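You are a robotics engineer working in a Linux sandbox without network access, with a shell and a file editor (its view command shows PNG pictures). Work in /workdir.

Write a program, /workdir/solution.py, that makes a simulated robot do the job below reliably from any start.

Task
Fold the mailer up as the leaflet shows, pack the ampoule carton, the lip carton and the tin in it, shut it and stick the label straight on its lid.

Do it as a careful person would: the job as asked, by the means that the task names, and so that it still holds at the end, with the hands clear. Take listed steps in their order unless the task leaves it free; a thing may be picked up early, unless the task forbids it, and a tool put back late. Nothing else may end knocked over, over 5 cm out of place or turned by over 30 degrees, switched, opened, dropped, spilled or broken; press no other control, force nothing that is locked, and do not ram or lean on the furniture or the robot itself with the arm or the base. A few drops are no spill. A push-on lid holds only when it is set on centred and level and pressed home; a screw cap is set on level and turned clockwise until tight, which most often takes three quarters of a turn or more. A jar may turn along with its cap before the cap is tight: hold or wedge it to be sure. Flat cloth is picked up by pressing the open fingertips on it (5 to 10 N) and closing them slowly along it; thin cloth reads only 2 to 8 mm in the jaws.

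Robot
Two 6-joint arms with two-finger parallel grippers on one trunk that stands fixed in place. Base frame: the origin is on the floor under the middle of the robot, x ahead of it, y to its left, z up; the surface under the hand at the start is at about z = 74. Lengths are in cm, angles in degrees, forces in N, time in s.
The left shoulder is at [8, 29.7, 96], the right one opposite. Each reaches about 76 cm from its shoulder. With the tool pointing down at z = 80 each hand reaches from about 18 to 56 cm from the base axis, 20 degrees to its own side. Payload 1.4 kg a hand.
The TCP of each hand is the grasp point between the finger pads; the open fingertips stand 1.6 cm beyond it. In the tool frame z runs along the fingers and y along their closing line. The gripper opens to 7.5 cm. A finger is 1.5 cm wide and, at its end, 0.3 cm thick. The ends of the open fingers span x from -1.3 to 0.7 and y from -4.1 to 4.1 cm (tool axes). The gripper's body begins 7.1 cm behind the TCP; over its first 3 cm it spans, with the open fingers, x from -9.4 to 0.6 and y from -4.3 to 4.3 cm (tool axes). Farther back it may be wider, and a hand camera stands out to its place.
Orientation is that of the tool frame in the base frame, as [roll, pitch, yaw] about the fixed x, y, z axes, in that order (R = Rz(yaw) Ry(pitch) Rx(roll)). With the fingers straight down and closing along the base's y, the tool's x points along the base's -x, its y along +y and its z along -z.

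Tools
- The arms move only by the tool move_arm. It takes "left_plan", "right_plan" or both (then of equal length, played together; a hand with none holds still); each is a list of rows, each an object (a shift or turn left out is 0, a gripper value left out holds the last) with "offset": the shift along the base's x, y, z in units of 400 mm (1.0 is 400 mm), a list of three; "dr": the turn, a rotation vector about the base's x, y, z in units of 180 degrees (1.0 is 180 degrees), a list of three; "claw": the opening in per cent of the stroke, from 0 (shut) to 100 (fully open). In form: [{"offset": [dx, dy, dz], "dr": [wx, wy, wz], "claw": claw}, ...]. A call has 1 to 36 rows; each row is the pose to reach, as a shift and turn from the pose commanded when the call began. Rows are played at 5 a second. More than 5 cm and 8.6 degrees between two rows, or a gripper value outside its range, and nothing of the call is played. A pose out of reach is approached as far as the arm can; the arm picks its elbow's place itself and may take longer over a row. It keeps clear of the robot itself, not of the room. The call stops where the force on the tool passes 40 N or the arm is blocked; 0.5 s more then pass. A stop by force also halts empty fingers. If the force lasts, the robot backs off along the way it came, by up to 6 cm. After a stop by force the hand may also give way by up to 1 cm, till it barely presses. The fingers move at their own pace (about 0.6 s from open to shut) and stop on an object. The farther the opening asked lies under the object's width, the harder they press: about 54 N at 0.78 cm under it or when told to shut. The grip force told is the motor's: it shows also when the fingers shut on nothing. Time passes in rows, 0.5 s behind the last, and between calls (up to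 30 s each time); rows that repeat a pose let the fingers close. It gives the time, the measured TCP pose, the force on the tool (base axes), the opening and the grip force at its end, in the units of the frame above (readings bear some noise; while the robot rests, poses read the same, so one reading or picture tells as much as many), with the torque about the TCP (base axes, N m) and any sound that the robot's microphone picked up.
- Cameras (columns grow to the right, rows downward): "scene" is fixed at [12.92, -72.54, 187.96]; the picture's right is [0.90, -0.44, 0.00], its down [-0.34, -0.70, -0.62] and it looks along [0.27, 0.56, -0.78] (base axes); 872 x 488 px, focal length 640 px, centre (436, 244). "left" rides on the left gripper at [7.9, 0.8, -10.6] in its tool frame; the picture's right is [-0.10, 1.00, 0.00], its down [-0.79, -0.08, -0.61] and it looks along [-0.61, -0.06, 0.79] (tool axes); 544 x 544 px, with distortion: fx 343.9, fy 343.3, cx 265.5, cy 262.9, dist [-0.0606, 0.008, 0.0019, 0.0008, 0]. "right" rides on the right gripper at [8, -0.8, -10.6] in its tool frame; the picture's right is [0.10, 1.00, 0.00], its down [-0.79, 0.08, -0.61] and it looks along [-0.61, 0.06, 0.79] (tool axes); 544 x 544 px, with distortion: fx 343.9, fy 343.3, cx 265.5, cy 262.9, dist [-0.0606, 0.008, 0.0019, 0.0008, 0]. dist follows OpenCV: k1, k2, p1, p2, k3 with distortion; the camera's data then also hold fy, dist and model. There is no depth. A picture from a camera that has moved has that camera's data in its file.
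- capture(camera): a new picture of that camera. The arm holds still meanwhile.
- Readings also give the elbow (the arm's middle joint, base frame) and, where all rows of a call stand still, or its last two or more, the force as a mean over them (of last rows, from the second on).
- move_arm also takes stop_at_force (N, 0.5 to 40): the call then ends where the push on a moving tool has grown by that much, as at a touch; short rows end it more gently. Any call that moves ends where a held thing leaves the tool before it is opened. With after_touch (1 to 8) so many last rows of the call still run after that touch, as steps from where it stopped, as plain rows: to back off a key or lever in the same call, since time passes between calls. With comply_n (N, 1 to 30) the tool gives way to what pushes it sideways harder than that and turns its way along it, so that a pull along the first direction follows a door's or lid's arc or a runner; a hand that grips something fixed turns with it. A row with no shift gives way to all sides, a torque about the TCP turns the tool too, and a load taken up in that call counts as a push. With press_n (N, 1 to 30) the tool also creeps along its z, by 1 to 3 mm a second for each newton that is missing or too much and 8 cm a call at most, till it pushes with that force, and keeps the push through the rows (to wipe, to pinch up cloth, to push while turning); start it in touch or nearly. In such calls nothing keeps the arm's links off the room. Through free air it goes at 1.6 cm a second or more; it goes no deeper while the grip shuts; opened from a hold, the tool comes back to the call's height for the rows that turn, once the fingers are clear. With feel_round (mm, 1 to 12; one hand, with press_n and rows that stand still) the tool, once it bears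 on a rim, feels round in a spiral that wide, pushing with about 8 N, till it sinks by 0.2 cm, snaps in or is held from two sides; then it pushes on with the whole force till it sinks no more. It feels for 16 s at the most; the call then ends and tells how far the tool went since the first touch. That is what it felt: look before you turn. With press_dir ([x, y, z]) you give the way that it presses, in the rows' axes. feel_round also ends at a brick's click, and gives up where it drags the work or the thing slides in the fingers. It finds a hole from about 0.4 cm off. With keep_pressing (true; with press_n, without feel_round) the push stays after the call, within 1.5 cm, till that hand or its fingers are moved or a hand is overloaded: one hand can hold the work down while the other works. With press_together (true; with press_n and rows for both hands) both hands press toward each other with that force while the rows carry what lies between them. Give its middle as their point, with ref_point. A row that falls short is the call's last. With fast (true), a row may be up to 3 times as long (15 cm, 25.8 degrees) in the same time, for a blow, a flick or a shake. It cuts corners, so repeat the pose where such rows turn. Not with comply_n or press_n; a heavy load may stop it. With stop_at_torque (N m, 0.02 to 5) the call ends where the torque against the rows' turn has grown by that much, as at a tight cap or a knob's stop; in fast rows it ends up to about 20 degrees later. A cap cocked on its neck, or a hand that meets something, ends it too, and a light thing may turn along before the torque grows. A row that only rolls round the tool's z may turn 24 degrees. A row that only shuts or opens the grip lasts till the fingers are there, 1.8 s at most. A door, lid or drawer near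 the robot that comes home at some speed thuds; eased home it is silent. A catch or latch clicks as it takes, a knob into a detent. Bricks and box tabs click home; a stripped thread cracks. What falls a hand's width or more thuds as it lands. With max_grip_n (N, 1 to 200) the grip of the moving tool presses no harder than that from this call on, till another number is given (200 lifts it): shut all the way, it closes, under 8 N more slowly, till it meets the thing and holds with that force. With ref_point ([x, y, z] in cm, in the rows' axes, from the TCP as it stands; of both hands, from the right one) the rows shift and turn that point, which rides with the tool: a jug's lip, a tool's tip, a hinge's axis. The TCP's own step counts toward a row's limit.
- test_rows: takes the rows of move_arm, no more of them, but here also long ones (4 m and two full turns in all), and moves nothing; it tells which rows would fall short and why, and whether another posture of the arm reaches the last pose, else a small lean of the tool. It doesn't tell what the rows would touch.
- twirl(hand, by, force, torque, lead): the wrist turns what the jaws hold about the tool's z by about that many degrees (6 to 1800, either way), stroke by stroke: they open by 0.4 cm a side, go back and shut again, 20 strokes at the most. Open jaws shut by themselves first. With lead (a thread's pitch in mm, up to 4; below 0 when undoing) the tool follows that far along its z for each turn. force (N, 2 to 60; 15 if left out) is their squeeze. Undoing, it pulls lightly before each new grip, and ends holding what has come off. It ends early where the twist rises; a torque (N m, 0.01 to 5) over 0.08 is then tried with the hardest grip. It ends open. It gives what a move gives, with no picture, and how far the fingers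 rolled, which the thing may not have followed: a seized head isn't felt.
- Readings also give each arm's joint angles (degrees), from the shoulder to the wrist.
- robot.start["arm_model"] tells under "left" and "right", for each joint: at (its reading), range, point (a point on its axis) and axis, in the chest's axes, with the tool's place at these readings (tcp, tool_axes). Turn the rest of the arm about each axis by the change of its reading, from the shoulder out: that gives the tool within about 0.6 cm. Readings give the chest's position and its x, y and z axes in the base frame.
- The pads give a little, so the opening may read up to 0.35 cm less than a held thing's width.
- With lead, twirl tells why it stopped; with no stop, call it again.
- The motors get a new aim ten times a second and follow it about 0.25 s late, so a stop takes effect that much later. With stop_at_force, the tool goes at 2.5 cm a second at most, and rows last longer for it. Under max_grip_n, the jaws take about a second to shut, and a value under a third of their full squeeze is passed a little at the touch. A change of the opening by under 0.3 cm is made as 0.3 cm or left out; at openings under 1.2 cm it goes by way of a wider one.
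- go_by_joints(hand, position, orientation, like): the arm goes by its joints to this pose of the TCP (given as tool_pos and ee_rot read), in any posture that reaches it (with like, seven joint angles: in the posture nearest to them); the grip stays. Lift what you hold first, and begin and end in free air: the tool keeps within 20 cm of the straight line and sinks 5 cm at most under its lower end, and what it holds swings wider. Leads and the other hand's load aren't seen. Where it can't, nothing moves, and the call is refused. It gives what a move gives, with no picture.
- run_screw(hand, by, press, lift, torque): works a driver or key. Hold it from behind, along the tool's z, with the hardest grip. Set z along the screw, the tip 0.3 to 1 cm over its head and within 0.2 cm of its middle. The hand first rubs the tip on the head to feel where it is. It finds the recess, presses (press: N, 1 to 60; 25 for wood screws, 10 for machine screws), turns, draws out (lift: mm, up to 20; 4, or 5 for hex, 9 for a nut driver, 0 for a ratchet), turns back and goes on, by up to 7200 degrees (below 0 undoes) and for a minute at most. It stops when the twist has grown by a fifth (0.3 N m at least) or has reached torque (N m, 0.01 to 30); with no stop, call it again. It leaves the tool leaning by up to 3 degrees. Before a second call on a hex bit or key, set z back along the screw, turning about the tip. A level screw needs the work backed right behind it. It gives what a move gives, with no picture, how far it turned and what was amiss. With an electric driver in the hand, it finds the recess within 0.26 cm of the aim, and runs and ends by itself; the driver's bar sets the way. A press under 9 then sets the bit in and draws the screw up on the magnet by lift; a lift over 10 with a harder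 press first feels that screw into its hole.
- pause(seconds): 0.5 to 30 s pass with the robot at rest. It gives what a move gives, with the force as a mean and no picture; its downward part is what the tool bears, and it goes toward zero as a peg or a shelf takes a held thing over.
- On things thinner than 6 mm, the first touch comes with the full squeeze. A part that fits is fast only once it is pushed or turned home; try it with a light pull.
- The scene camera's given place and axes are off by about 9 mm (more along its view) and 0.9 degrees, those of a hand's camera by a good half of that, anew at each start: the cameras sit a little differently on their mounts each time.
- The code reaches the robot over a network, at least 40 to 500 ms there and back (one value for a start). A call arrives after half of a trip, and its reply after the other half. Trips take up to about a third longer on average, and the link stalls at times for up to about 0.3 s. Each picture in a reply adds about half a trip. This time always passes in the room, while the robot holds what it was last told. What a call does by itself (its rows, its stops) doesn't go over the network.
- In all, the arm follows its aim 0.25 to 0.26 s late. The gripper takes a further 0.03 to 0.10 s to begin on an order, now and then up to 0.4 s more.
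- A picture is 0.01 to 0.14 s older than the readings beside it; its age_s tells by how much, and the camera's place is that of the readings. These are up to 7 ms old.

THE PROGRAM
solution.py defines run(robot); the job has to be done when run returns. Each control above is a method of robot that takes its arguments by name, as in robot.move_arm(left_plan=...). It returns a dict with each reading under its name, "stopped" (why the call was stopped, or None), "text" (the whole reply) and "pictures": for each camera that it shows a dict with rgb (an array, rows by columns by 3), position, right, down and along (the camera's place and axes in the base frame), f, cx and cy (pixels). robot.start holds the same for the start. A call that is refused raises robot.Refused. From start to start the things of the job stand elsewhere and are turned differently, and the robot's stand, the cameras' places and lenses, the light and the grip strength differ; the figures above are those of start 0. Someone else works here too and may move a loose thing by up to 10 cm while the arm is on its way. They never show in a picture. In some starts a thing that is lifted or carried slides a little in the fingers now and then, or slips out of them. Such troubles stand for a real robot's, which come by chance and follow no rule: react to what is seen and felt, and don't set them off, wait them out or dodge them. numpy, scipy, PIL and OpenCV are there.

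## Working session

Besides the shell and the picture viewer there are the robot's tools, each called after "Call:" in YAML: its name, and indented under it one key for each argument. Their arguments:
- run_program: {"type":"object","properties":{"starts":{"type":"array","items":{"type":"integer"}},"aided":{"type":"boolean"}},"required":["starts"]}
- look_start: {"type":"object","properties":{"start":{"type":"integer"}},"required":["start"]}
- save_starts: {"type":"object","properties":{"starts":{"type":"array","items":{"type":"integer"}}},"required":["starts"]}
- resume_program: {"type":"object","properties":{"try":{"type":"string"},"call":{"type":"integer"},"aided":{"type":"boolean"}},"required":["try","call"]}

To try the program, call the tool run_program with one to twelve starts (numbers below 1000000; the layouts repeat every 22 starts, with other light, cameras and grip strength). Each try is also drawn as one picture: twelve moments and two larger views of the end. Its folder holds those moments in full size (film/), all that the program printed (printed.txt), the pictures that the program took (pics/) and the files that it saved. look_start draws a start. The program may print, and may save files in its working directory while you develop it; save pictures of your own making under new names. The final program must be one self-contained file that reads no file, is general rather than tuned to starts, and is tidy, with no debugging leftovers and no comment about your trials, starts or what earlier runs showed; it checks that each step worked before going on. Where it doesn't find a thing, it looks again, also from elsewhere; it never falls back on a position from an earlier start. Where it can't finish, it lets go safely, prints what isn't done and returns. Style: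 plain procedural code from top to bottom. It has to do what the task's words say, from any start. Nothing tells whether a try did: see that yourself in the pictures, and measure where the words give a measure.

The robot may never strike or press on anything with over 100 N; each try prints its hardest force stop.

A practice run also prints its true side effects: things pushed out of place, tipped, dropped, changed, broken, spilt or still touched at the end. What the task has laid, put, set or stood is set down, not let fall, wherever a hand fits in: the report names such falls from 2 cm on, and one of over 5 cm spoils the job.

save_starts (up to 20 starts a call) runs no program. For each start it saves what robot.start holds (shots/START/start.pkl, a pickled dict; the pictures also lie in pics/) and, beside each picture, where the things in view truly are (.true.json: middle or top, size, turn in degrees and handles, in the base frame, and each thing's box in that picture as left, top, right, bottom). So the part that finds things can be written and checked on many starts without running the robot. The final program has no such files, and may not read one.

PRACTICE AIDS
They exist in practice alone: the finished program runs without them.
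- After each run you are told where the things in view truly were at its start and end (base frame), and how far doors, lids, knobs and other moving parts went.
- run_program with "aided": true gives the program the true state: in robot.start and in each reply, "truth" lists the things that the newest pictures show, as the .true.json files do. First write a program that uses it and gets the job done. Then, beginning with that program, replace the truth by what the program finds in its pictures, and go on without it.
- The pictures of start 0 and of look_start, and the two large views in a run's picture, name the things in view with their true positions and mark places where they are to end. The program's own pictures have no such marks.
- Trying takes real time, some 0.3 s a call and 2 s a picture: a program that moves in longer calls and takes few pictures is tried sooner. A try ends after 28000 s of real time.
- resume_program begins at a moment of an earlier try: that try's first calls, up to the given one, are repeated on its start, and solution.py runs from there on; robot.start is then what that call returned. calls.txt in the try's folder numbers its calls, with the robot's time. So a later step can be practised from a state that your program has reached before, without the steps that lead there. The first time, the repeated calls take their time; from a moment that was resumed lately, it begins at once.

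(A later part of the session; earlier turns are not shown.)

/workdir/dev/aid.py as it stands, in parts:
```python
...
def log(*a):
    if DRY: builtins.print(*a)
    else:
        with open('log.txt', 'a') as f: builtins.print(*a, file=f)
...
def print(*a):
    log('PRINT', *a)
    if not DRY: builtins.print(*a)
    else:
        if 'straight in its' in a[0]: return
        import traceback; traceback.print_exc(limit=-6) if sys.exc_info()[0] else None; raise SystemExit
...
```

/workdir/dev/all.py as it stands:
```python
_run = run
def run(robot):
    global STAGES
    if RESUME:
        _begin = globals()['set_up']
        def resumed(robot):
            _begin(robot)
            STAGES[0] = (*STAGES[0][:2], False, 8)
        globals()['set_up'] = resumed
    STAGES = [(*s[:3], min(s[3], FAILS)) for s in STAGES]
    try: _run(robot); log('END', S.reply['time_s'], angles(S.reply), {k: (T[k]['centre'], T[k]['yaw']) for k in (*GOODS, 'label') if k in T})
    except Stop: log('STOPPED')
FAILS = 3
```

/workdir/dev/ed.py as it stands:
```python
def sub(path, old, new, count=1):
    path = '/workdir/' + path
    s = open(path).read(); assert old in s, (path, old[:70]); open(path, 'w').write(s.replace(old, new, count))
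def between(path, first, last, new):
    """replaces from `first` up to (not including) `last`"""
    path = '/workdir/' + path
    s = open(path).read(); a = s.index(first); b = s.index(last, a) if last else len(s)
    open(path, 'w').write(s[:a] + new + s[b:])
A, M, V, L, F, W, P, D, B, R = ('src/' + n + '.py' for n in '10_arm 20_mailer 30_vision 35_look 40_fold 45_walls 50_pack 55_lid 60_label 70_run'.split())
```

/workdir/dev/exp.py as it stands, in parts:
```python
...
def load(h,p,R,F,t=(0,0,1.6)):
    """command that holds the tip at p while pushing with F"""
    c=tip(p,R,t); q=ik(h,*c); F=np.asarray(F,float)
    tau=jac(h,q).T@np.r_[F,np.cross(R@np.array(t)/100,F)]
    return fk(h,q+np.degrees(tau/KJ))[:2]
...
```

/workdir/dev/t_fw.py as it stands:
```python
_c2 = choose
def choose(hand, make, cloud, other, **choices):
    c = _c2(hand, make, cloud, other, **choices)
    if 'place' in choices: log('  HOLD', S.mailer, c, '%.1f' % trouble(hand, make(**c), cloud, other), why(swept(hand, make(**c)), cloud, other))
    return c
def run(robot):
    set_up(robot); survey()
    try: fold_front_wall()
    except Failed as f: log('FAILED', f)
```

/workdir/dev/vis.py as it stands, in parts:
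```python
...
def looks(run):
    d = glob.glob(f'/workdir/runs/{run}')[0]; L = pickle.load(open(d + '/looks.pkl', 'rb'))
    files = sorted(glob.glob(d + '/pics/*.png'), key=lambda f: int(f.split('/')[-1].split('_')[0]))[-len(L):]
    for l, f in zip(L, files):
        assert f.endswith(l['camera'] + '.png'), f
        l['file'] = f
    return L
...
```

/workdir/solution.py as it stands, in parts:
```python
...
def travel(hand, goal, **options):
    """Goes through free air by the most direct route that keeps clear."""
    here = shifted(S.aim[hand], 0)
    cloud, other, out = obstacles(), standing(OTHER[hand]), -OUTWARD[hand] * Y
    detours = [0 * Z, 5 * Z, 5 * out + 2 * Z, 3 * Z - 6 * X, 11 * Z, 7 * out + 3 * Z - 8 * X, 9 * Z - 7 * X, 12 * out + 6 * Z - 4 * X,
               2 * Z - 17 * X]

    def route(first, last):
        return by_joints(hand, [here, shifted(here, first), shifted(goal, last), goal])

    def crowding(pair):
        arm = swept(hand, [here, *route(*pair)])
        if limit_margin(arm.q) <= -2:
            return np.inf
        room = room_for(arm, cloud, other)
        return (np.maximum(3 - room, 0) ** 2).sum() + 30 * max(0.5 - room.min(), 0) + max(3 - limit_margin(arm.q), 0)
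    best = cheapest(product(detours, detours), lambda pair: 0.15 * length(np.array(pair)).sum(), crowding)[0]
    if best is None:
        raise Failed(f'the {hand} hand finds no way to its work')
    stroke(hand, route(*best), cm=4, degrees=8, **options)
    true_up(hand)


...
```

```bash
cd /workdir && dev/mk dev/t_fw.py && (for s in 8 4 10 18 20 11 0 3 13; do echo "-- $s"; python3 solution.py $s 2>&1 | grep -v " cap " | cut -c1-200; done > /tmp/a.txt & for s in 12 6 15 21 7 17 19 14 2; do echo "-- $s"; python3 solution.py $s 2>&1 | grep -v " cap " | cut -c1-200; done > /tmp/b.txt; wait); cat /tmp/a.txt /tmp/b.txt | grep -v "dry ok"
```

```text
-- 8
  drag [  34.8    1.2 -107. ] -> [ 38.5  -1.  -90. ] room [3.5 2.5 1.5 1.5 0.5]
    plan [-15.7   -6.25  15.7    6.25] [ 38.5  -1.  -90. ] 1.0 [[5, 5, 0], [-3, 5, 0]] 0 s
    plan [-15.7   -6.25  15.7    6.25] [ 38.5  -1.  -90. ] 1.0 [[5, 5, 0], [-3, 5, 0]] 0 s
  drag [ 39.11  -1.36 -87.21] -> [ 38.07  -0.75 -90.  ] room [-0.5 -0.5  0.5  0.5  0.5]
    plan [-15.7    6.25  15.7   -6.25] [ 38.07  -0.75 -90.  ] 1.0 [[5, 5, 0], [5, 5, 40]] 0 s
    plan [-15.7    6.25  15.7   -6.25] [ 38.07  -0.75 -90.  ] 1.0 [[5, 5, 0], [5, 5, 40]] 0 s
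  HOLD [ 37.23  -0.24 -92.29] {'place': (7.4, 3.0), 'lean': 48, 'forward': 10, 'turn': (-25, 0)} 1.5 cloud 1.8 ball 39 row 0/1 at [-8.  1.  2.] table 3.5 beam 13.6 arm 2.5
-- 4
  drag [ 38.    5.7 -65. ] -> [ 38.5   1.  -90. ] room [2.5  3.5  4.5  5.5  4.89]
    plan [-15.7    6.25  15.7   -6.25] [ 38.5   1.  -90. ] 0.0 [[5, 5, 0], [5, 5, 0]] 0 s
    plan [-15.7    6.25  15.7   -6.25] [ 38.5   1.  -90. ] 0.0 [[5, 5, 0], [5, 5, 0]] 0 s
  HOLD [ 38.56   0.46 -92.89] {'place': (7.4, 3.0), 'lean': 48, 'forward': -20, 'turn': (0, 45)} 0.8 cloud 1.8 ball 47 row 0/1 at [8. 1. 2.] table 3.5 beam 19.2 arm 3.0
-- 10
  drag [  41.5   10.  -222. ] -> [  36.     15.75 -178.  ] room [5.5  4.5  4.7  5.29 7.09]
    plan [ -0.   -12.    -9.35  23.45] [  36.     15.75 -178.  ] 0.1 [[5, 5, 0], [5, 5, 0]] 0 s
    plan [ -0.   -12.    -9.35  23.45] [  36.     15.75 -178.  ] 0.1 [[5, 5, 0], [5, 5, 0]] 0 s
  drag [  35.65   16.12 -175.19] -> [  33.75    9.24 -132.6 ] room [7.09 5.89 3.89 3.5  3.5 ]
    plan [  0.   -12.     9.35  23.45] [  33.75    9.24 -132.6 ] 5.8 [[-3, 5, 70], [5, -3, -35]] 1 s
    plan [  0.   -12.     9.35  23.45] [  33.75    9.24 -132.6 ] 5.8 [[-3, 5, 70], [5, -3, -35]] 1 s
  drag [  33.63    8.81 -129.91] -> [ 38.66   7.23 -90.  ] room [3.5 4.5 2.5 0.5 0.5]
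    plan [-15.7   -6.25  15.7    6.25] [ 38.66   7.23 -90.  ] 1.0 [[5, 5, 0], [5, 5, 40]] 0 s
    plan [-15.7   -6.25  15.7    6.25] [ 38.66   7.23 -90.  ] 1.0 [[5, 5, 0], [5, 5, 40]] 0 s
  drag [ 39.09   7.09 -86.59] -> [ 38.25   7.16 -90.  ] room [-0.5 -0.5  0.5  0.5  0.5]
    plan [-15.7    6.25  15.7   -6.25] [ 38.25   7.16 -90.  ] 1.0 [[5, 5, 0], [5, 5, 40]] 0 s
    plan [-15.7    6.25  15.7   -6.25] [ 38.25   7.16 -90.  ] 1.0 [[5, 5, 0], [5, 5, 40]] 0 s
  HOLD [ 37.45   7.23 -93.21] {'place': (8.8, 3.0), 'lean': 48, 'forward': 0, 'turn': (-25, 0)} 1.4 cloud 1.9 ball 47 row 0/1 at [9. 1. 2.] table 3.5 beam 14.6 arm 2.9
-- 18
  drag [ 38.3   7.3 -58. ] -> [ 38.5  -1.  -90. ] room [0.5 2.5 3.5 5.5 4.7]
    plan [-15.7    6.25  15.7   -6.25] [ 38.5  -1.  -90. ] 0.0 [[5, 5, 0], [5, 5, 0]] 0 s
    plan [-15.7    6.25  15.7   -6.25] [ 38.5  -1.  -90. ] 0.0 [[5, 5, 0], [5, 5, 0]] 0 s
  HOLD [ 38.52  -1.67 -92.57] {'place': (7.4, 3.0), 'lean': 48, 'forward': 10, 'turn': (-25, 0)} 2.0 cloud 1.8 ball 39 row 0/1 at [-8.  1.  2.] table 3.5 beam 14.8 arm 2.4
-- 20
  drag [47.5  1.1  9. ] -> [ 36.     1.25 -24.  ] room [0.5 3.5 5.5 5.5 5.5]
    plan [ -9.35  23.45  -0.   -12.  ] [ 36.     1.25 -24.  ] 1.0 [[5, 5, 0], [5, 5, 40]] 0 s
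    plan [ -9.35  23.45  -0.   -12.  ] [ 36.     1.25 -24.  ] 1.0 [[5, 5, 0], [5, 5, 40]] 0 s
  drag [ 34.99   1.26 -26.91] -> [ 37.96   6.24 -58.46] room [5.5  5.5  5.5  5.89 5.5 ]
    plan [-15.7    6.25  15.7   -6.25] [ 37.96   6.24 -58.46] 2.5 [[-3, 5, 70], [5, 5, 0]] 0 s
    plan [-15.7    6.25  15.7   -6.25] [ 37.96   6.24 -58.46] 2.5 [[-3, 5, 70], [5, 5, 0]] 0 s
  drag [ 38.26   6.74 -61.64] -> [ 38.5    4.65 -90.  ] room [4.5 4.5 3.5 3.5 2.5]
    plan [-15.7    6.25  15.7   -6.25] [ 38.5    4.65 -90.  ] 0.0 [[5, 5, 0], [5, 5, 0]] 0 s
    plan [-15.7    6.25  15.7   -6.25] [ 38.5    4.65 -90.  ] 0.0 [[5, 5, 0], [5, 5, 0]] 0 s
  HOLD [ 38.53   4.4  -93.32] {'place': (8.5, 3.0), 'lean': 48, 'forward': -20, 'turn': (0, 45)} 1.0 cloud 1.8 ball 47 row 0/1 at [9. 1. 2.] table 3.5 beam 18.4 arm 2.9
-- 11
  drag [  47.5    4.  -219. ] -> [  38.5     4.75 -176.  ] room [2.3 0.9 2.7 2.3 3.5]
    plan [15.7  -6.25 -9.35 23.45] [  42.1     4.45 -193.2 ] 3.0 [[5, -10, 0], [-3, 5, 0]] 0 s
    plan [15.7  -6.25 -9.35 23.45] [  42.1     4.45 -193.2 ] 3.0 [[5, -10, 0], [-3, 5, 0]] 0 s
  drag [  41.49    4.5  -190.3 ] -> [  46.43    7.21 -156.86] room [2.7 2.5 3.5 3.5 3.5]
    plan [  0.   -12.     9.35  23.45] [  46.43    7.21 -156.86] 2.0 [[5, 5, 0], [5, 12, 70]] 0 s
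    plan [  0.   -12.     9.35  23.45] [  46.43    7.21 -156.86] 2.0 [[5, 5, 0], [5, 12, 70]] 0 s
  drag [  46.88    7.46 -153.78] -> [  40.81   -0.44 -121.89] room [3.5 3.5 3.5 3.5 3.5]
    plan [-15.7   -6.25  15.7    6.25] [  40.81   -0.44 -121.89] 1.5 [[5, 20, 0], [5, 5, 0]] 0 s
    plan [-15.7   -6.25  15.7    6.25] [  40.81   -0.44 -121.89] 1.5 [[5, 20, 0], [5, 5, 0]] 0 s
  drag [  40.36   -1.02 -119.54] -> [ 38.76  -3.65 -90.  ] room [ 3.5  3.7  1.7 -0.5  0.5]
    plan [-15.7   -6.25  15.7    6.25] [ 38.76  -3.65 -90.  ] 0.0 [[5, 5, 0], [5, 5, 0]] 0 s
    plan [-15.7   -6.25  15.7    6.25] [ 38.76  -3.65 -90.  ] 0.0 [[5, 5, 0], [5, 5, 0]] 0 s
  HOLD [ 38.58  -3.94 -86.7 ] {'place': (7.4, 3.0), 'lean': 48, 'forward': -20, 'turn': (0, 45)} 1.1 cloud 1.8 ball 39 row 0/1 at [-7.  1.  2.] table 3.5 beam 18.4 arm 2.8
-- 0
  drag [ 41.    0.2 -74. ] -> [ 41.5   0.  -90. ] room [3.5 3.5 3.1 3.1 3.7]
    plan [-15.7    6.25  15.7   -6.25] [ 41.5   0.  -90. ] 0.0 [[5, 5, 0], [5, 5, 0]] 0 s
    plan [-15.7    6.25  15.7   -6.25] [ 41.5   0.  -90. ] 0.0 [[5, 5, 0], [5, 5, 0]] 0 s
  choose choose l {'place': (7.4, 3.0), 'lean': 48, 'forward': 10, 'turn': (-25, 0)} cost 4.4 margin 39 q3 66 strain 18 room 0.8 (0.6s) cloud 1.8 ball 39 row 0/1 at [-8.  1.  2.] table 3.5 beam 18.5 a
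  HOLD [ 41.61  -0.04 -93.4 ] {'place': (7.4, 3.0), 'lean': 48, 'forward': 10, 'turn': (-25, 0)} 4.4 cloud 1.8 ball 39 row 0/1 at [-8.  1.  2.] table 3.5 beam 18.5 arm 1.8
-- 3
  drag [ 33.4  -3.6 -97. ] -> [ 38.5  -5.  -90. ] room [3.5 3.5 2.5 1.5 0.5]
    plan [-15.7   -6.25  15.7    6.25] [ 38.5  -5.  -90. ] 1.0 [[5, -3, 0], [5, 5, 0]] 0 s
    plan [-15.7   -6.25  15.7    6.25] [ 38.5  -5.  -90. ] 1.0 [[5, -3, 0], [5, 5, 0]] 0 s
  drag [ 39.44  -5.26 -88.71] -> [ 37.84  -4.82 -90.  ] room [-0.5 -0.5  0.5  0.5  1.5]
    plan [-15.7    6.25  15.7   -6.25] [ 37.84  -4.82 -90.  ] 0.8 [[5, 5, 0], [5, 5, 20]] 0 s
    plan [-15.7    6.25  15.7   -6.25] [ 37.84  -4.82 -90.  ] 0.8 [[5, 5, 0], [5, 5, 20]] 0 s
  HOLD [ 36.88  -4.55 -90.78] {'place': (8.5, 3.0), 'lean': 48, 'forward': -20, 'turn': (0, 45)} 0.9 cloud 1.8 ball 39 row 0/1 at [-9.  1.  2.] table 3.5 beam 19.0 arm 2.5
-- 13
  drag [ 39.2  -7.3 -85. ] -> [ 38.5  -7.  -90. ] room [4.5 4.5 4.5 4.5 4.5]
    plan [-15.7    6.25  15.7   -6.25] [ 38.5  -7.  -90. ] 0.0 [[5, 5, 0], [5, 5, 0]] 0 s
    plan [-15.7    6.25  15.7   -6.25] [ 38.5  -7.  -90. ] 0.0 [[5, 5, 0], [5, 5, 0]] 0 s
  choose choose l {'place': (8.8, 3.0), 'lean': 48, 'forward': 10, 'turn': (-25, 0)} cost 5.4 margin 40 q3 79 strain 19 room 0.6 (1.2s) cloud 1.9 ball 39 row 0/1 at [-9.  1.  2.] table 3.5 beam 14.2 a
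  HOLD [ 38.03  -6.8  -93.39] {'place': (8.8, 3.0), 'lean': 48, 'forward': 10, 'turn': (-25, 0)} 5.4 cloud 1.9 ball 39 row 0/1 at [-9.  1.  2.] table 3.5 beam 14.2 arm 1.6
-- 12
  drag [ 47.5   3.6 -51. ] -> [ 38.75   4.75 -70.5 ] room [3.5  3.5  3.7  4.89 5.5 ]
    plan [-15.7    6.25  15.7   -6.25] [ 38.75   4.75 -70.5 ] 0.5 [[5, 5, 0], [5, 12, 0]] 0 s
    plan [-15.7    6.25  15.7   -6.25] [ 38.75   4.75 -70.5 ] 0.5 [[5, 5, 0], [5, 12, 0]] 0 s
  drag [ 37.78   4.88 -72.66] -> [ 40.68  -4.09 -90.  ] room [4.5 4.5 3.7 4.5 2.3]
    plan [-15.7    6.25  15.7   -6.25] [ 40.68  -4.09 -90.  ] 0.0 [[5, 5, 0], [5, 5, 0]] 0 s
    plan [-15.7    6.25  15.7   -6.25] [ 40.68  -4.09 -90.  ] 0.0 [[5, 5, 0], [5, 5, 0]] 0 s
  drag [ 40.96  -4.95 -91.66] -> [ 40.01  -3.43 -90.  ] room [0.5 1.5 1.5 2.3 3.1]
    plan [-15.7    6.25  15.7   -6.25] [ 40.01  -3.43 -90.  ] 0.0 [[5, 5, 0], [5, 5, 0]] 0 s
    plan [-15.7    6.25  15.7   -6.25] [ 40.01  -3.43 -90.  ] 0.0 [[5, 5, 0], [5, 5, 0]] 0 s
  HOLD [ 39.49  -2.59 -89.09] {'place': (7.4, 3.0), 'lean': 48, 'forward': 0, 'turn': (-25, 0)} 1.1 cloud 1.9 ball 39 row 0/1 at [-7.  1.  2.] table 3.5 beam 18.2 arm 2.6
-- 6
  drag [ 49.  -19.3 -46. ] -> [ 38. -11. -90.] room [2.7 3.1 3.5 1.5 0.5]
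    plan [-15.7    6.25  15.7   -6.25] [ 38. -11. -90.] 2.1 [[5, 5, 0], [5, 12, 70]] 0 s
    plan [-15.7    6.25  15.7   -6.25] [ 38. -11. -90.] 2.1 [[5, 5, 0], [5, 12, 70]] 0 s
  drag [ 37.34 -10.51 -92.62] -> [ 38.46 -11.35 -90.  ] room [ 0.5 -0.5 -0.5 -0.5 -0.5]
    plan [-15.7   -6.25  15.7    6.25] [ 38.46 -11.35 -90.  ] 0.0 [[5, 5, 0], [5, 5, 0]] 0 s
    plan [-15.7   -6.25  15.7    6.25] [ 38.46 -11.35 -90.  ] 0.0 [[5, 5, 0], [5, 5, 0]] 0 s
  HOLD [ 39.18 -11.89 -88.31] {'place': (8.8, 3.0), 'lean': 48, 'forward': -20, 'turn': (0, 0)} 2.7 cloud 2.0 ball 39 row 0/1 at [-9.  1.  2.] table 1.4 beam 16.5 arm 2.6
-- 15
  drag [  39.1   -0.8 -144. ] -> [  34.75   -3.   -117.  ] room [0.5 1.7 3.7 4.5 4.5]
    plan [-15.7   -6.25  15.7    6.25] [  34.75   -3.   -117.  ] 0.1 [[5, 5, 0], [5, 5, 0]] 0 s
    plan [-15.7   -6.25  15.7    6.25] [  34.75   -3.   -117.  ] 0.1 [[5, 5, 0], [5, 5, 0]] 0 s
  drag [  34.25   -3.25 -113.91] -> [ 38.85  -2.82 -90.  ] room [4.5 2.5 1.5 0.5 0.5]
    plan [-15.7   -6.25  15.7    6.25] [ 38.85  -2.82 -90.  ] 0.0 [[5, 5, 0], [5, 5, 0]] 0 s
    plan [-15.7   -6.25  15.7    6.25] [ 38.85  -2.82 -90.  ] 0.0 [[5, 5, 0], [5, 5, 0]] 0 s
  drag [ 39.5   -2.76 -86.59] -> [ 38.15  -2.99 -90.  ] room [-0.5 -0.5 -0.5  0.5  0.5]
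    plan [-15.7    6.25  15.7   -6.25] [ 38.15  -2.99 -90.  ] 1.0 [[5, 5, 0], [5, 5, 40]] 0 s
    plan [-15.7    6.25  15.7   -6.25] [ 38.15  -2.99 -90.  ] 1.0 [[5, 5, 0], [5, 5, 40]] 0 s
  HOLD [ 37.24  -3.14 -92.27] {'place': (7.4, 3.0), 'lean': 48, 'forward': 10, 'turn': (-25, 0)} 1.7 cloud 1.8 ball 39 row 0/1 at [-7.  1.  2.] table 3.5 beam 13.2 arm 2.6
-- 21
  drag [ 47.3   1.8 -95. ] -> [ 41.   1. -90.] room [4.5  5.29 5.5  5.5  5.5 ]
    plan [-15.7   -6.25  15.7    6.25] [ 41.   1. -90.] 0.5 [[5, 5, 0], [5, 12, 0]] 0 s
    plan [-15.7   -6.25  15.7    6.25] [ 41.   1. -90.] 0.5 [[5, 5, 0], [5, 12, 0]] 0 s
  HOLD [ 40.01   0.87 -89.21] {'place': (7.4, 3.0), 'lean': 48, 'forward': 10, 'turn': (-25, 0)} 2.6 cloud 1.8 ball 47 row 0/1 at [8. 1. 2.] table 3.5 beam 15.5 arm 2.3
-- 7
  drag [  46.5    5.7 -103. ] -> [ 42.5  -1.  -90. ] room [0.5 2.5 3.5 4.7 3.1]
    plan [-15.7   -6.25  15.7    6.25] [ 42.5  -1.  -90. ] 0.0 [[5, 5, 0], [5, 5, 0]] 0 s
    plan [-15.7   -6.25  15.7    6.25] [ 42.5  -1.  -90. ] 0.0 [[5, 5, 0], [5, 5, 0]] 0 s
  HOLD [ 42.02  -1.81 -88.43] {'place': (7.4, 3.0), 'lean': 48, 'forward': 10, 'turn': (-25, 0)} 2.2 cloud 1.8 ball 39 row 0/1 at [-7.  1.  2.] table 3.5 beam 16.3 arm 2.4
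-- 17
  drag [ 39.3  -9.8 -70. ] -> [ 38.5  -7.  -90. ] room [2.7  3.89 4.5  4.5  3.5 ]
    plan [-15.7    6.25  15.7   -6.25] [ 38.5  -7.  -90. ] 0.0 [[5, 5, 0], [5, 5, 0]] 0 s
    plan [-15.7    6.25  15.7   -6.25] [ 38.5  -7.  -90. ] 0.0 [[5, 5, 0], [5, 5, 0]] 0 s
  choose choose l {'place': (8.8, 3.0), 'lean': 48, 'forward': 10, 'turn': (-25, 0)} cost 5.4 margin 40 q3 79 strain 19 room 0.6 (1.3s) cloud 1.9 ball 39 row 0/1 at [-9.  1.  2.] table 3.5 beam 14.5 a
  HOLD [ 38.38  -6.56 -93.11] {'place': (8.8, 3.0), 'lean': 48, 'forward': 10, 'turn': (-25, 0)} 5.4 cloud 1.9 ball 39 row 0/1 at [-9.  1.  2.] table 3.5 beam 14.5 arm 1.6
-- 19
  drag [  38.8    5.8 -109. ] -> [ 38.5  -2.  -90. ] room [-0.5  0.5  0.9  2.3  2.7]
    plan [-15.7   -6.25  15.7    6.25] [ 38.5  -2.  -90. ] 0.0 [[5, 5, 0], [5, 5, 0]] 0 s
    plan [-15.7   -6.25  15.7    6.25] [ 38.5  -2.  -90. ] 0.0 [[5, 5, 0], [5, 5, 0]] 0 s
  HOLD [ 38.47  -2.82 -88.01] {'place': (7.4, 3.0), 'lean': 48, 'forward': -20, 'turn': (0, 45)} 0.9 cloud 1.8 ball 39 row 0/1 at [-7.  1.  2.] table 3.5 beam 19.2 arm 2.6
-- 14
  drag [  34.9   -8.5 -114. ] -> [ 38.5 -12.  -90. ] room [0.5 1.5 1.5 1.5 1.5]
    plan [-15.7   -6.25  15.7    6.25] [ 38.5 -12.  -90. ] 0.0 [[5, 5, 0], [5, 5, 0]] 0 s
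    plan [-15.7   -6.25  15.7    6.25] [ 38.5 -12.  -90. ] 0.0 [[5, 5, 0], [5, 5, 0]] 0 s
  drag [ 38.94 -12.42 -87.09] -> [ 38.19 -11.7  -90.  ] room [0.5 1.5 1.5 1.5 1.5]
    plan [-15.7    6.25  15.7   -6.25] [ 38.19 -11.7  -90.  ] 0.5 [[5, 5, 0], [5, 5, 20]] 0 s
    plan [-15.7    6.25  15.7   -6.25] [ 38.19 -11.7  -90.  ] 0.5 [[5, 5, 0], [5, 5, 20]] 0 s
  choose choose l {'place': (8.8, 3.0), 'lean': 48, 'forward': 0, 'turn': (-25, 0)} cost 4.3 margin 31 q3 53 strain 18 room 0.8 (1.4s) cloud 1.9 ball 39 row 0/1 at [-9.  1.  2.] table 3.5 beam 17.0 ar
  HOLD [ 37.54 -11.07 -92.55] {'place': (8.8, 3.0), 'lean': 48, 'forward': 0, 'turn': (-25, 0)} 4.3 cloud 1.9 ball 39 row 0/1 at [-9.  1.  2.] table 3.5 beam 17.0 arm 1.8
-- 2
  drag [ 33.9  -6.2 -92. ] -> [ 38.5  -7.  -90. ] room [3.5 3.5 2.5 1.5 0.5]
    plan [-15.7   -6.25  15.7    6.25] [ 38.5  -7.  -90. ] 1.5 [[5, 5, 70], [5, 5, 0]] 0 s
    plan [-15.7   -6.25  15.7    6.25] [ 38.5  -7.  -90. ] 1.5 [[5, 5, 70], [5, 5, 0]] 0 s
  drag [ 39.48  -7.17 -89.57] -> [ 37.81  -6.88 -90.  ] room [-0.5 -0.5  0.5  0.5  1.5]
    plan [-15.7    6.25  15.7   -6.25] [ 37.81  -6.88 -90.  ] 0.5 [[5, 5, 0], [5, 5, 20]] 0 s
    plan [-15.7    6.25  15.7   -6.25] [ 37.81  -6.88 -90.  ] 0.5 [[5, 5, 0], [5, 5, 20]] 0 s
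  HOLD [ 36.83  -6.71 -90.25] {'place': (8.8, 3.0), 'lean': 48, 'forward': -20, 'turn': (0, 0)} 2.1 cloud 2.0 ball 39 row 0/1 at [-9.  1.  2.] table 1.4 beam 15.6 arm 2.4
```

```bash
cd /workdir && python3 - <<'EOF'
import pickle, re, numpy as np
from scipy.spatial.transform import Rotation as Ro
for run,ss in (('079',(1,2,5,6,25,9,16,12,8,4,18,10)),('078',(1,2,4,6,8,10,11,12,14,15))):
 for s in ss:
    d=f'runs/{run}_start{s}'; log=open(d+'/log.txt').read()
    c=int(re.search(r'#(\d+) pry_front_wall',log)[1])
    l=[l for l in pickle.load(open(d+'/looks.pkl','rb')) if l['call']==c-1][0]
    r=l['reply']; R=Ro.from_euler('xyz',r['left_ee_rot'],degrees=True).as_matrix()
    first=log[log.index('pry_front_wall'):].split('\n')[:7]
    print(run,s,'z axis',R[:,2].round(2),'y axis',R[:,1].round(2),'pos',r['left_tool_pos'],r['left_joint angles'],'STOP' if any('40 N' in x for x in first) else '')
EOF
```

```text
079 1 z axis [-0.32 -0.66 -0.69] y axis [ 0.31  0.61 -0.73] pos [40.71, 4.06, 74.87] [21.2, 65.9, 0.0, 69.1, 49.7, 43.5, -7.6] 
079 2 z axis [-0.31 -0.66 -0.68] y axis [ 0.29  0.62 -0.73] pos [41.82, 3.28, 74.9] [21.3, 68.5, 0.0, 63.8, 51.5, 43.1, -5.6] 
079 5 z axis [-0.16 -0.71 -0.69] y axis [ 0.21  0.65 -0.73] pos [43.48, 5.64, 74.7] [17.1, 61.9, 0.0, 77.7, 35.4, 43.4, 3.3] 
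079 6 z axis [-0.26 -0.68 -0.68] y axis [ 0.21  0.65 -0.73] pos [41.21, 0.08, 74.98] [24.6, 65.9, 0.0, 69.4, 40.9, 43.1, 7.6] 
079 25 z axis [-0.32 -0.66 -0.67] y axis [ 0.33  0.59 -0.74] pos [41.47, 5.18, 74.85] [19.4, 67.7, 0.0, 65.6, 53.6, 42.8, -12.0] 
079 9 z axis [-0.39 -0.69 -0.61] y axis [ 0.65  0.27 -0.71] pos [40.84, 5.87, 75.57] [19.6, 66.5, 0.0, 65.6, 60.2, 39.0, -41.7] 
079 16 z axis [-0.2  -0.73 -0.65] y axis [ 0.33  0.58 -0.75] pos [41.66, 7.75, 75.12] [15.2, 59.3, 0.0, 82.6, 38.0, 40.8, -9.3] 
079 12 z axis [-0.15 -0.73 -0.67] y axis [ 0.18  0.65 -0.74] pos [43.8, 5.34, 74.98] [17.0, 62.1, 0.0, 77.4, 34.5, 42.3, 5.4] 
079 8 z axis [-0.23 -0.69 -0.69] y axis [ 0.33  0.61 -0.72] pos [40.8, 4.09, 74.68] [20.7, 60.8, 0.0, 79.6, 37.2, 43.3, -3.3] STOP
079 4 z axis [-0.3  -0.65 -0.7 ] y axis [ 0.61  0.43 -0.66] pos [40.91, 3.52, 75.61] [23.1, 61.7, 0.0, 72.4, 47.4, 44.3, -24.2] STOP
079 18 z axis [-0.34 -0.61 -0.72] y axis [ 0.58  0.47 -0.67] pos [41.0, 4.05, 75.58] [23.0, 65.1, 0.0, 65.5, 55.3, 46.1, -24.5] STOP
079 10 z axis [-0.31 -0.72 -0.62] y axis [ 0.66  0.3  -0.69] pos [41.55, 7.74, 75.24] [16.5, 62.7, 0.0, 73.7, 52.1, 38.6, -40.1] STOP
078 1 z axis [-0.17 -0.62 -0.77] y axis [ 0.72  0.46 -0.53] pos [42.45, 2.61, 75.21] [25.3, 57.8, 0.0, 77.5, 37.0, 50.9, -22.1] 
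078 2 z axis [-0.22 -0.6  -0.77] y axis [ 0.74  0.41 -0.53] pos [41.52, 2.88, 75.26] [25.6, 58.0, 0.0, 76.8, 40.6, 50.3, -26.7] STOP
078 4 z axis [-0.33 -0.51 -0.79] y axis [ 0.94 -0.1  -0.33] pos [42.46, 1.67, 75.66] [29.1, 62.9, 0.0, 63.1, 57.0, 52.6, -62.3] 
078 6 z axis [-0.24 -0.7  -0.67] y axis [ 0.71  0.35 -0.61] pos [42.18, 0.46, 75.09] [25.7, 61.8, 0.0, 73.1, 37.8, 42.9, -24.0] 
078 8 z axis [-0.23 -0.59 -0.77] y axis [ 0.72  0.43 -0.54] pos [40.82, 3.67, 75.09] [25.2, 57.2, 0.0, 78.8, 41.0, 50.9, -26.0] 
078 10 z axis [-0.17 -0.74 -0.65] y axis [ 0.69  0.38 -0.62] pos [42.59, 8.32, 75.31] [15.5, 55.9, 0.0, 85.4, 36.1, 40.5, -32.3] STOP
078 11 z axis [-0.32 -0.63 -0.71] y axis [ 0.74  0.3  -0.6 ] pos [41.92, 1.17, 74.89] [26.1, 66.6, 0.0, 62.5, 52.0, 44.9, -33.0] 
078 12 z axis [-0.19 -0.62 -0.76] y axis [ 0.64  0.51 -0.58] pos [44.76, 4.11, 75.34] [21.9, 63.1, 0.0, 67.3, 45.3, 49.8, -20.7] 
078 14 z axis [-0.32 -0.68 -0.66] y axis [ 0.68  0.32 -0.66] pos [41.0, -3.2, 74.44] [29.9, 69.0, 0.0, 60.8, 45.4, 41.5, -22.2] 
078 15 z axis [-0.17 -0.46 -0.87] y axis [ 0.77  0.49 -0.41] pos [41.79, 3.24, 75.16] [28.4, 57.5, 0.0, 74.5, 43.6, 60.9, -24.5] 
```

```bash
cd /workdir && dev/mk dev/all.py && (python3 solution.py 6 2>&1 | grep -v " cap \|plan \[" | cut -c1-200 | tail -32 > /tmp/a.txt & python3 solution.py 12 2>&1 | grep -v " cap \|plan \[" | cut -c1-200 | tail -32 > /tmp/b.txt; wait); cat /tmp/a.txt /tmp/b.txt; cat src/50_pack.py
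```

```text
  drag [ 49.  -19.3 -46. ] -> [ 38. -11. -90.] room [2.7 3.1 3.5 1.5 0.5]
  drag [ 37.34 -10.51 -92.62] -> [ 38.46 -11.35 -90.  ] room [ 0.5 -0.5 -0.5 -0.5 -0.5]
> fold_front_ear_right [ 39.18 -11.89 -88.31] 
> slide_box [ 39.18 -11.89 -88.31] (array([ 40.5, -18. , -90. ]),)
> slide_box [ 40.5 -18.  -90. ] (array([ 40.5, -12. , -80. ]),)
  room far [ 40.5 -18.  -90. ] -> [ 40.5 -12.  -80. ] unfit 0.2 (2 s)
> slide_box [ 40.5 -12.  -80. ] (array([ 40.5, -18. , -90. ]),)
  room far [ 40.5 -12.  -80. ] -> [ 40.5 -18.  -90. ] unfit 1.6 (1 s)
> slide_box [ 40.5 -18.  -90. ] (array([ 40.5, -21. , -90. ]),)
  room unfit_for_left_wall [ 40.5 -18.  -90. ] -> [ 40.5 -21.  -90. ] unfit 14.2 (1 s)
> slide_box [ 40.5 -21.  -90. ] (array([ 40.5,  -7.5, -90. ]),)
  choose hold_side_wall l {'forward': 24, 'v': -0.5} cost 3.6 margin 26 q3 48 strain 8 room 0.8 (0.1s) cloud 2.2 ball 25 row 3/7 at [-7.  6. 15.] table 9.0 beam 6.9 arm 1.8
  room unfit_for_right_wall [ 40.5 -21.  -90. ] -> [ 40.5  -7.5 -90. ] unfit 5.1 (2 s)
> slide_box [ 40.5  -7.5 -90. ] (array([ 36.5,  -1.5, -90. ]),)
  plan ampoule carton ('left', (45, 0), 0, 0) take 0.0 lay [ 6.15  0.   12.  ]
  TRAVEL left lay_good room -1.6 margin 26 cloud -1.6 ball 55 row 17/28 at [-9.  7. 18.] table 10.5 beam 12.6 arm 18.3
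  plan lip carton ('left', (35, 0), 0, 0) take 0.0 lay [ 4.04  0.   12.  ]
  plan tin ('left', (35, 0), 0, 0) take 0.0 lay [ 0. 90.  0.]
PRINT The label is not seen to lie straight in its place.
END 834.8  {'ampoule carton': ([66.1, 18.6, 75.2], -81.0), 'lip carton': ([48.3, 16.4, 75.2], -81.0), 'tin': ([55.5, 17.3, 75.2], -83.0), 'label': ([56.7, -49.5, 81.5], -88.0)}
dry ok 834.8 s 362 calls 96 looks
  drag [ 47.5   3.6 -51. ] -> [ 38.75   4.75 -70.5 ] room [3.5  3.5  3.7  4.89 5.5 ]
  drag [ 37.78   4.88 -72.66] -> [ 40.68  -4.09 -90.  ] room [4.5 4.5 3.7 4.5 2.3]
  drag [ 40.96  -4.95 -91.66] -> [ 40.01  -3.43 -90.  ] room [0.5 1.5 1.5 2.3 3.1]
> fold_front_ear_right [ 39.49  -2.59 -89.09] 
> slide_box [ 39.49  -2.59 -89.09] (array([ 39.5,   7.5, -90. ]),)
  room far [ 39.49  -2.59 -89.09] -> [ 39.5   7.5 -90. ] unfit 0.0 (2 s)
  room far [ 39.5   7.5 -90. ] -> [ 39.5   7.5 -90. ] unfit 0.0 (0 s)
> slide_box [ 39.5   7.5 -90. ] (array([ 39.5,  -4.5, -90. ]),)
  room unfit_for_left_wall [ 39.5   7.5 -90. ] -> [ 39.5  -4.5 -90. ] unfit 0.9 (1 s)
  room unfit_for_right_wall [ 39.5  -4.5 -90. ] -> [ 39.5  -4.5 -90. ] unfit 1.9 (0 s)
> slide_box [ 39.5  -4.5 -90. ] (array([ 38.5,   3. , -90. ]),)
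  plan ampoule carton ('left', (25, 0), 0, 0) take 0.0 lay [ 5.78  0.   12.  ]
  plan lip carton ('left', (35, 0), 180, 0) take 0.0 lay [ 4.04  0.   12.  ]
  plan tin ('left', (35, 0), 30, 0) take 0.0 lay [ 0. 90.  0.]
PRINT The label is not seen to lie straight in its place.
END 786.0  {'ampoule carton': ([58.2, 39.4, 75.2], -93.0), 'lip carton': ([40.3, 41.0, 75.2], -93.0), 'tin': ([47.6, 40.3, 75.2], -95.0), 'label': ([55.8, -28.7, 81.5], -79.0)}
dry ok 786.0 s 340 calls 94 looks


# ---------------------------------------------------------------- packing

STACK_V = 0.7


def stack_height():
    return CARD + sum(GOODS[name][2] for name in S.packed)


def inside_by(name, pose):
    """By how much one of the goods keeps within the room that the lid's flaps leave in the box."""
    u, v, _ = ((placed(pose, body_of(name, 0)) - placed(S.mailer, np.zeros(3))) @ about(Z, S.mailer[2])).T
    return min(8.6 - abs(u).max(), v.min() + 4.4, 5.9 - v.max())


def sighting(views, name):
    """Where these views show one of the goods, in the box or outside it: its pose and the height of its underside; or None."""
    for bottom in (stack_height(), TRAY_FLOOR):
        pose = find_good(views, name, bottom)
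        if pose is not None and (inside_by(name, pose) > -3) == (bottom != TRAY_FLOOR):
            return pose, bottom
    return None


def search_for(name, views):
    seen = sighting(views, name)
    if not seen:
        arrive({'left': at('left', (4, -1, 17), tool(12, 0, 0, 90), FULL_GAP), 'right': parked('right', FULL_GAP)})
        seen = sighting([look('left')], name) or sighting(look_from(LOOKOUTS + FURTHER_LOOKOUTS), name)
    if not seen:
        raise Failed(f'the {name} is not to be seen')
    return seen


def on_thing(hand, pose, bottom, hold, tilt, gap, up=0.0, down=0.0):
    """A waypoint with the fingers across a thing's width. The hold is the hand's lean and its place along the thing."""
    R = about(X, tilt) @ tool(hold[0], spin=90)
    place = (hold[1], -0.6 * up * np.tan(np.radians(tilt)), bottom + 0.3 + dip(R) + 2.4 * abs(R[2, 1]) + up)
    return at(hand, place, R, gap, (0, 0, -down), pose=pose)


def taking_ways(hand, name, pose, bottom, hold, turn, tilt):
    wide = min(GOODS[name][1] + 1.8, FULL_GAP)
    return [on_thing(hand, pose + (0, 0, turn), bottom, hold, tilt, gap, up)
            for gap, up in ((wide, 8), (wide, 2.2), (wide, 0), (0, 0), (0, 8.5))]


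def laying_ways(hand, name, hold, turn, tilt):
    width, level = GOODS[name][1], stack_height()
    pose = np.array([*placed(S.mailer, (0, STACK_V, 0))[:2], S.mailer[2] + turn])
    return [on_thing(hand, pose, level, hold, tilt, gap, up, down) for gap, up, down in
            ((width, 9 - level, 0), (width, 1.2, 0), (width, -0.15, 2), (width + 0.8, 0, 0), (width + 0.8, 9.5 - level, 0))]


def plan_laying(hand, name, hold):
    """The least trouble that laying a thing in the box can be with this hold, and the turn and tilt for that."""
    long, wide = GOODS[name][:2]
    turns = (0, -10, 10, 180, 170, 190) if long > wide else (90, 270, 0, 180, 45, 315)
    cloud, other = obstacles(without=['clutter']), swept(OTHER[hand], [parked(OTHER[hand], FULL_GAP)])
    return min((trouble(hand, laying_ways(hand, name, hold, turn, tilt), cloud, other) + 0.2 * abs(tilt) + 0.25 * abs(wrap(turn, 45)), turn, tilt)
               for turn, tilt in product(turns, (0, 6, -6, 12, -12)))


def plan_taking(name, pose, bottom):
    """The hand, the hold, and the turn and tilt for taking a thing, that are the least trouble from here into the box."""
    long, wide = GOODS[name][:2]
    cloud, options = obstacles(without=['clutter']), []
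    for hand, hold in product(HANDS, product((25, 35, 45, 15, 0), {0, 0.33 * (long - wide)})):
        if hand == 'left' or min(options)[0] > 25:
            take = min((trouble(hand, taking_ways(hand, name, pose, bottom, hold, turn, tilt), cloud, None) + 0.6 * abs(tilt), turn, tilt)
                       for turn, tilt in product(range(0, 360, 180 if long > wide else 30), (0, 7, -7)))
            if take[0] < 1000:
                take = (take[0] + plan_laying(hand, name, hold)[0] + 0.5 * hold[1] + 0.02 * abs(hold[0] - 25), *take[1:])
            options.append((take[0], hand, hold, *take[1:]))
    if min(options)[0] >= 1000:
        raise Failed(f'the {name} is out of reach')
    return min(options)[1:]


def take_good(name, pose, bottom):
    """Looks at the thing again from right above it, as it may have been moved, and picks it up."""
    long, wide = GOODS[name][:2]
    for _ in range(3):
        hand, hold, turn, tilt = plan_taking(name, pose, bottom)
        arrive({hand: taking_ways(hand, name, pose, bottom, hold, turn, tilt)[0], OTHER[hand]: parked(OTHER[hand], FULL_GAP)})
        seen = sighting([picture(hand)], name)
        if not seen:
            raise Failed(f'the {name} is no longer where it was')
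        change, bottom = np.r_[seen[0][:2] - pose[:2], wrap(seen[0][2] - pose[2], 180) * (long > wide)], seen[1]
        pose = pose + change
        if (abs(change) < (2, 2, 8)).all():
            break
    ways = taking_ways(hand, name, pose, bottom, hold, turn, tilt)
    stroke(hand, ways[:2], cm=2.5, settle=0)
    stroke(hand, ways[2:3], cm=0.8)
    grip(hand, 0, force=22, wait=0.6)
    if abs(reading(hand).gap - wide) > 0.7:
        raise Failed(f'the {hand} hand missed the {name}')
    S.held[hand], S.taken_along = hold, ways
    S.load[hand] = np.c_[np.outer(np.linspace(-1, 1, 3) * (long - wide) / 2 - hold[1], about(Y, hold[0])[:, 0]), np.full(3, wide / 2)]
    stroke(hand, ways[4:], cm=2, carrying=True)


def lost_good(hand):
    return reading(hand).gap < 3.6 or 'left the tool' in (S.reply.get('stopped') or '')


def lay_good(hand, name):
    hold = S.held[hand]
    turn, tilt = plan_laying(hand, name, hold)[1:]
    travel(hand, laying_ways(hand, name, hold, turn, tilt)[0]._replace(gap=0), carrying=True)
    look(hand)
    if lost_good(hand):
        raise Failed(f'the {name} slipped out of the {hand} hand')
    ways = laying_ways(hand, name, hold, turn, tilt)
    stroke(hand, [way._replace(gap=0) for way in ways[:2]], cm=2, carrying=True)
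    stroke(hand, [ways[2]._replace(gap=0)], cm=0.5, settle=2, carrying=True)
    forget_load(hand)
    grip(hand, ways[3].gap)
    stroke(hand, ways[3:], cm=2)
    return look(hand)


def pack_next():
    """Lays the next of the goods on the stack in the box. Tells whether there was one left."""
    if len(S.packed) == len(GOODS):
        return False
    name = list(GOODS)[len(S.packed)]
    if not S.held:
        seen = search_for(name, S.views)
        if inside_by(name, seen[0]) > 0:
            S.packed.append(name)
            return True
        if not S.packed:
            make_room(unfit_for_lid)
        take_good(name, *seen)
    if inside_by(name, search_for(name, [lay_good(next(iter(S.held)), name)])[0]) < 0:
        raise Failed(f'the {name} does not lie well in the box')
    S.packed.append(name)
    return True
```

```bash
cd /workdir && python3 - <<'EOF'
import sys; sys.path.insert(0,'dev')
from ed import *
sub(M, '''    detours = [0 * Z, 5 * Z, 5 * out + 2 * Z, 3 * Z - 6 * X, 11 * Z, 7 * out + 3 * Z - 8 * X, 9 * Z - 7 * X, 12 * out + 6 * Z - 4 * X,
               2 * Z - 17 * X]
''', '''    detours = [up * Z + aside * out - back * X for up, aside, back in (
        (0, 0, 0), (5, 0, 0), (2, 5, 0), (3, 0, 6), (11, 0, 0), (3, 7, 8), (9, 0, 7), (6, 12, 4), (2, 0, 17), (2, 21, 0), (2, 5, 25))]
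''')
EOF
dev/mk dev/all.py && python3 solution.py 6 2>&1 | grep -v " cap \|plan \[" | cut -c1-200 | tail -8
```

```text
  room unfit_for_right_wall [ 40.5 -21.  -90. ] -> [ 40.5  -7.5 -90. ] unfit 5.1 (2 s)
> slide_box [ 40.5  -7.5 -90. ] (array([ 36.5,  -1.5, -90. ]),)
  plan ampoule carton ('left', (45, 0), 0, 0) take 0.0 lay [ 6.15  0.   12.  ]
  plan lip carton ('left', (35, 0), 0, 0) take 0.0 lay [ 4.04  0.   12.  ]
  plan tin ('left', (35, 0), 0, 0) take 0.0 lay [ 0. 90.  0.]
PRINT The label is not seen to lie straight in its place.
END 835.8  {'ampoule carton': ([66.1, 18.6, 75.2], -81.0), 'lip carton': ([48.3, 16.4, 75.2], -81.0), 'tin': ([55.5, 17.3, 75.2], -83.0), 'label': ([56.7, -49.5, 81.5], -88.0)}
dry ok 835.8 s 362 calls 96 looks
```

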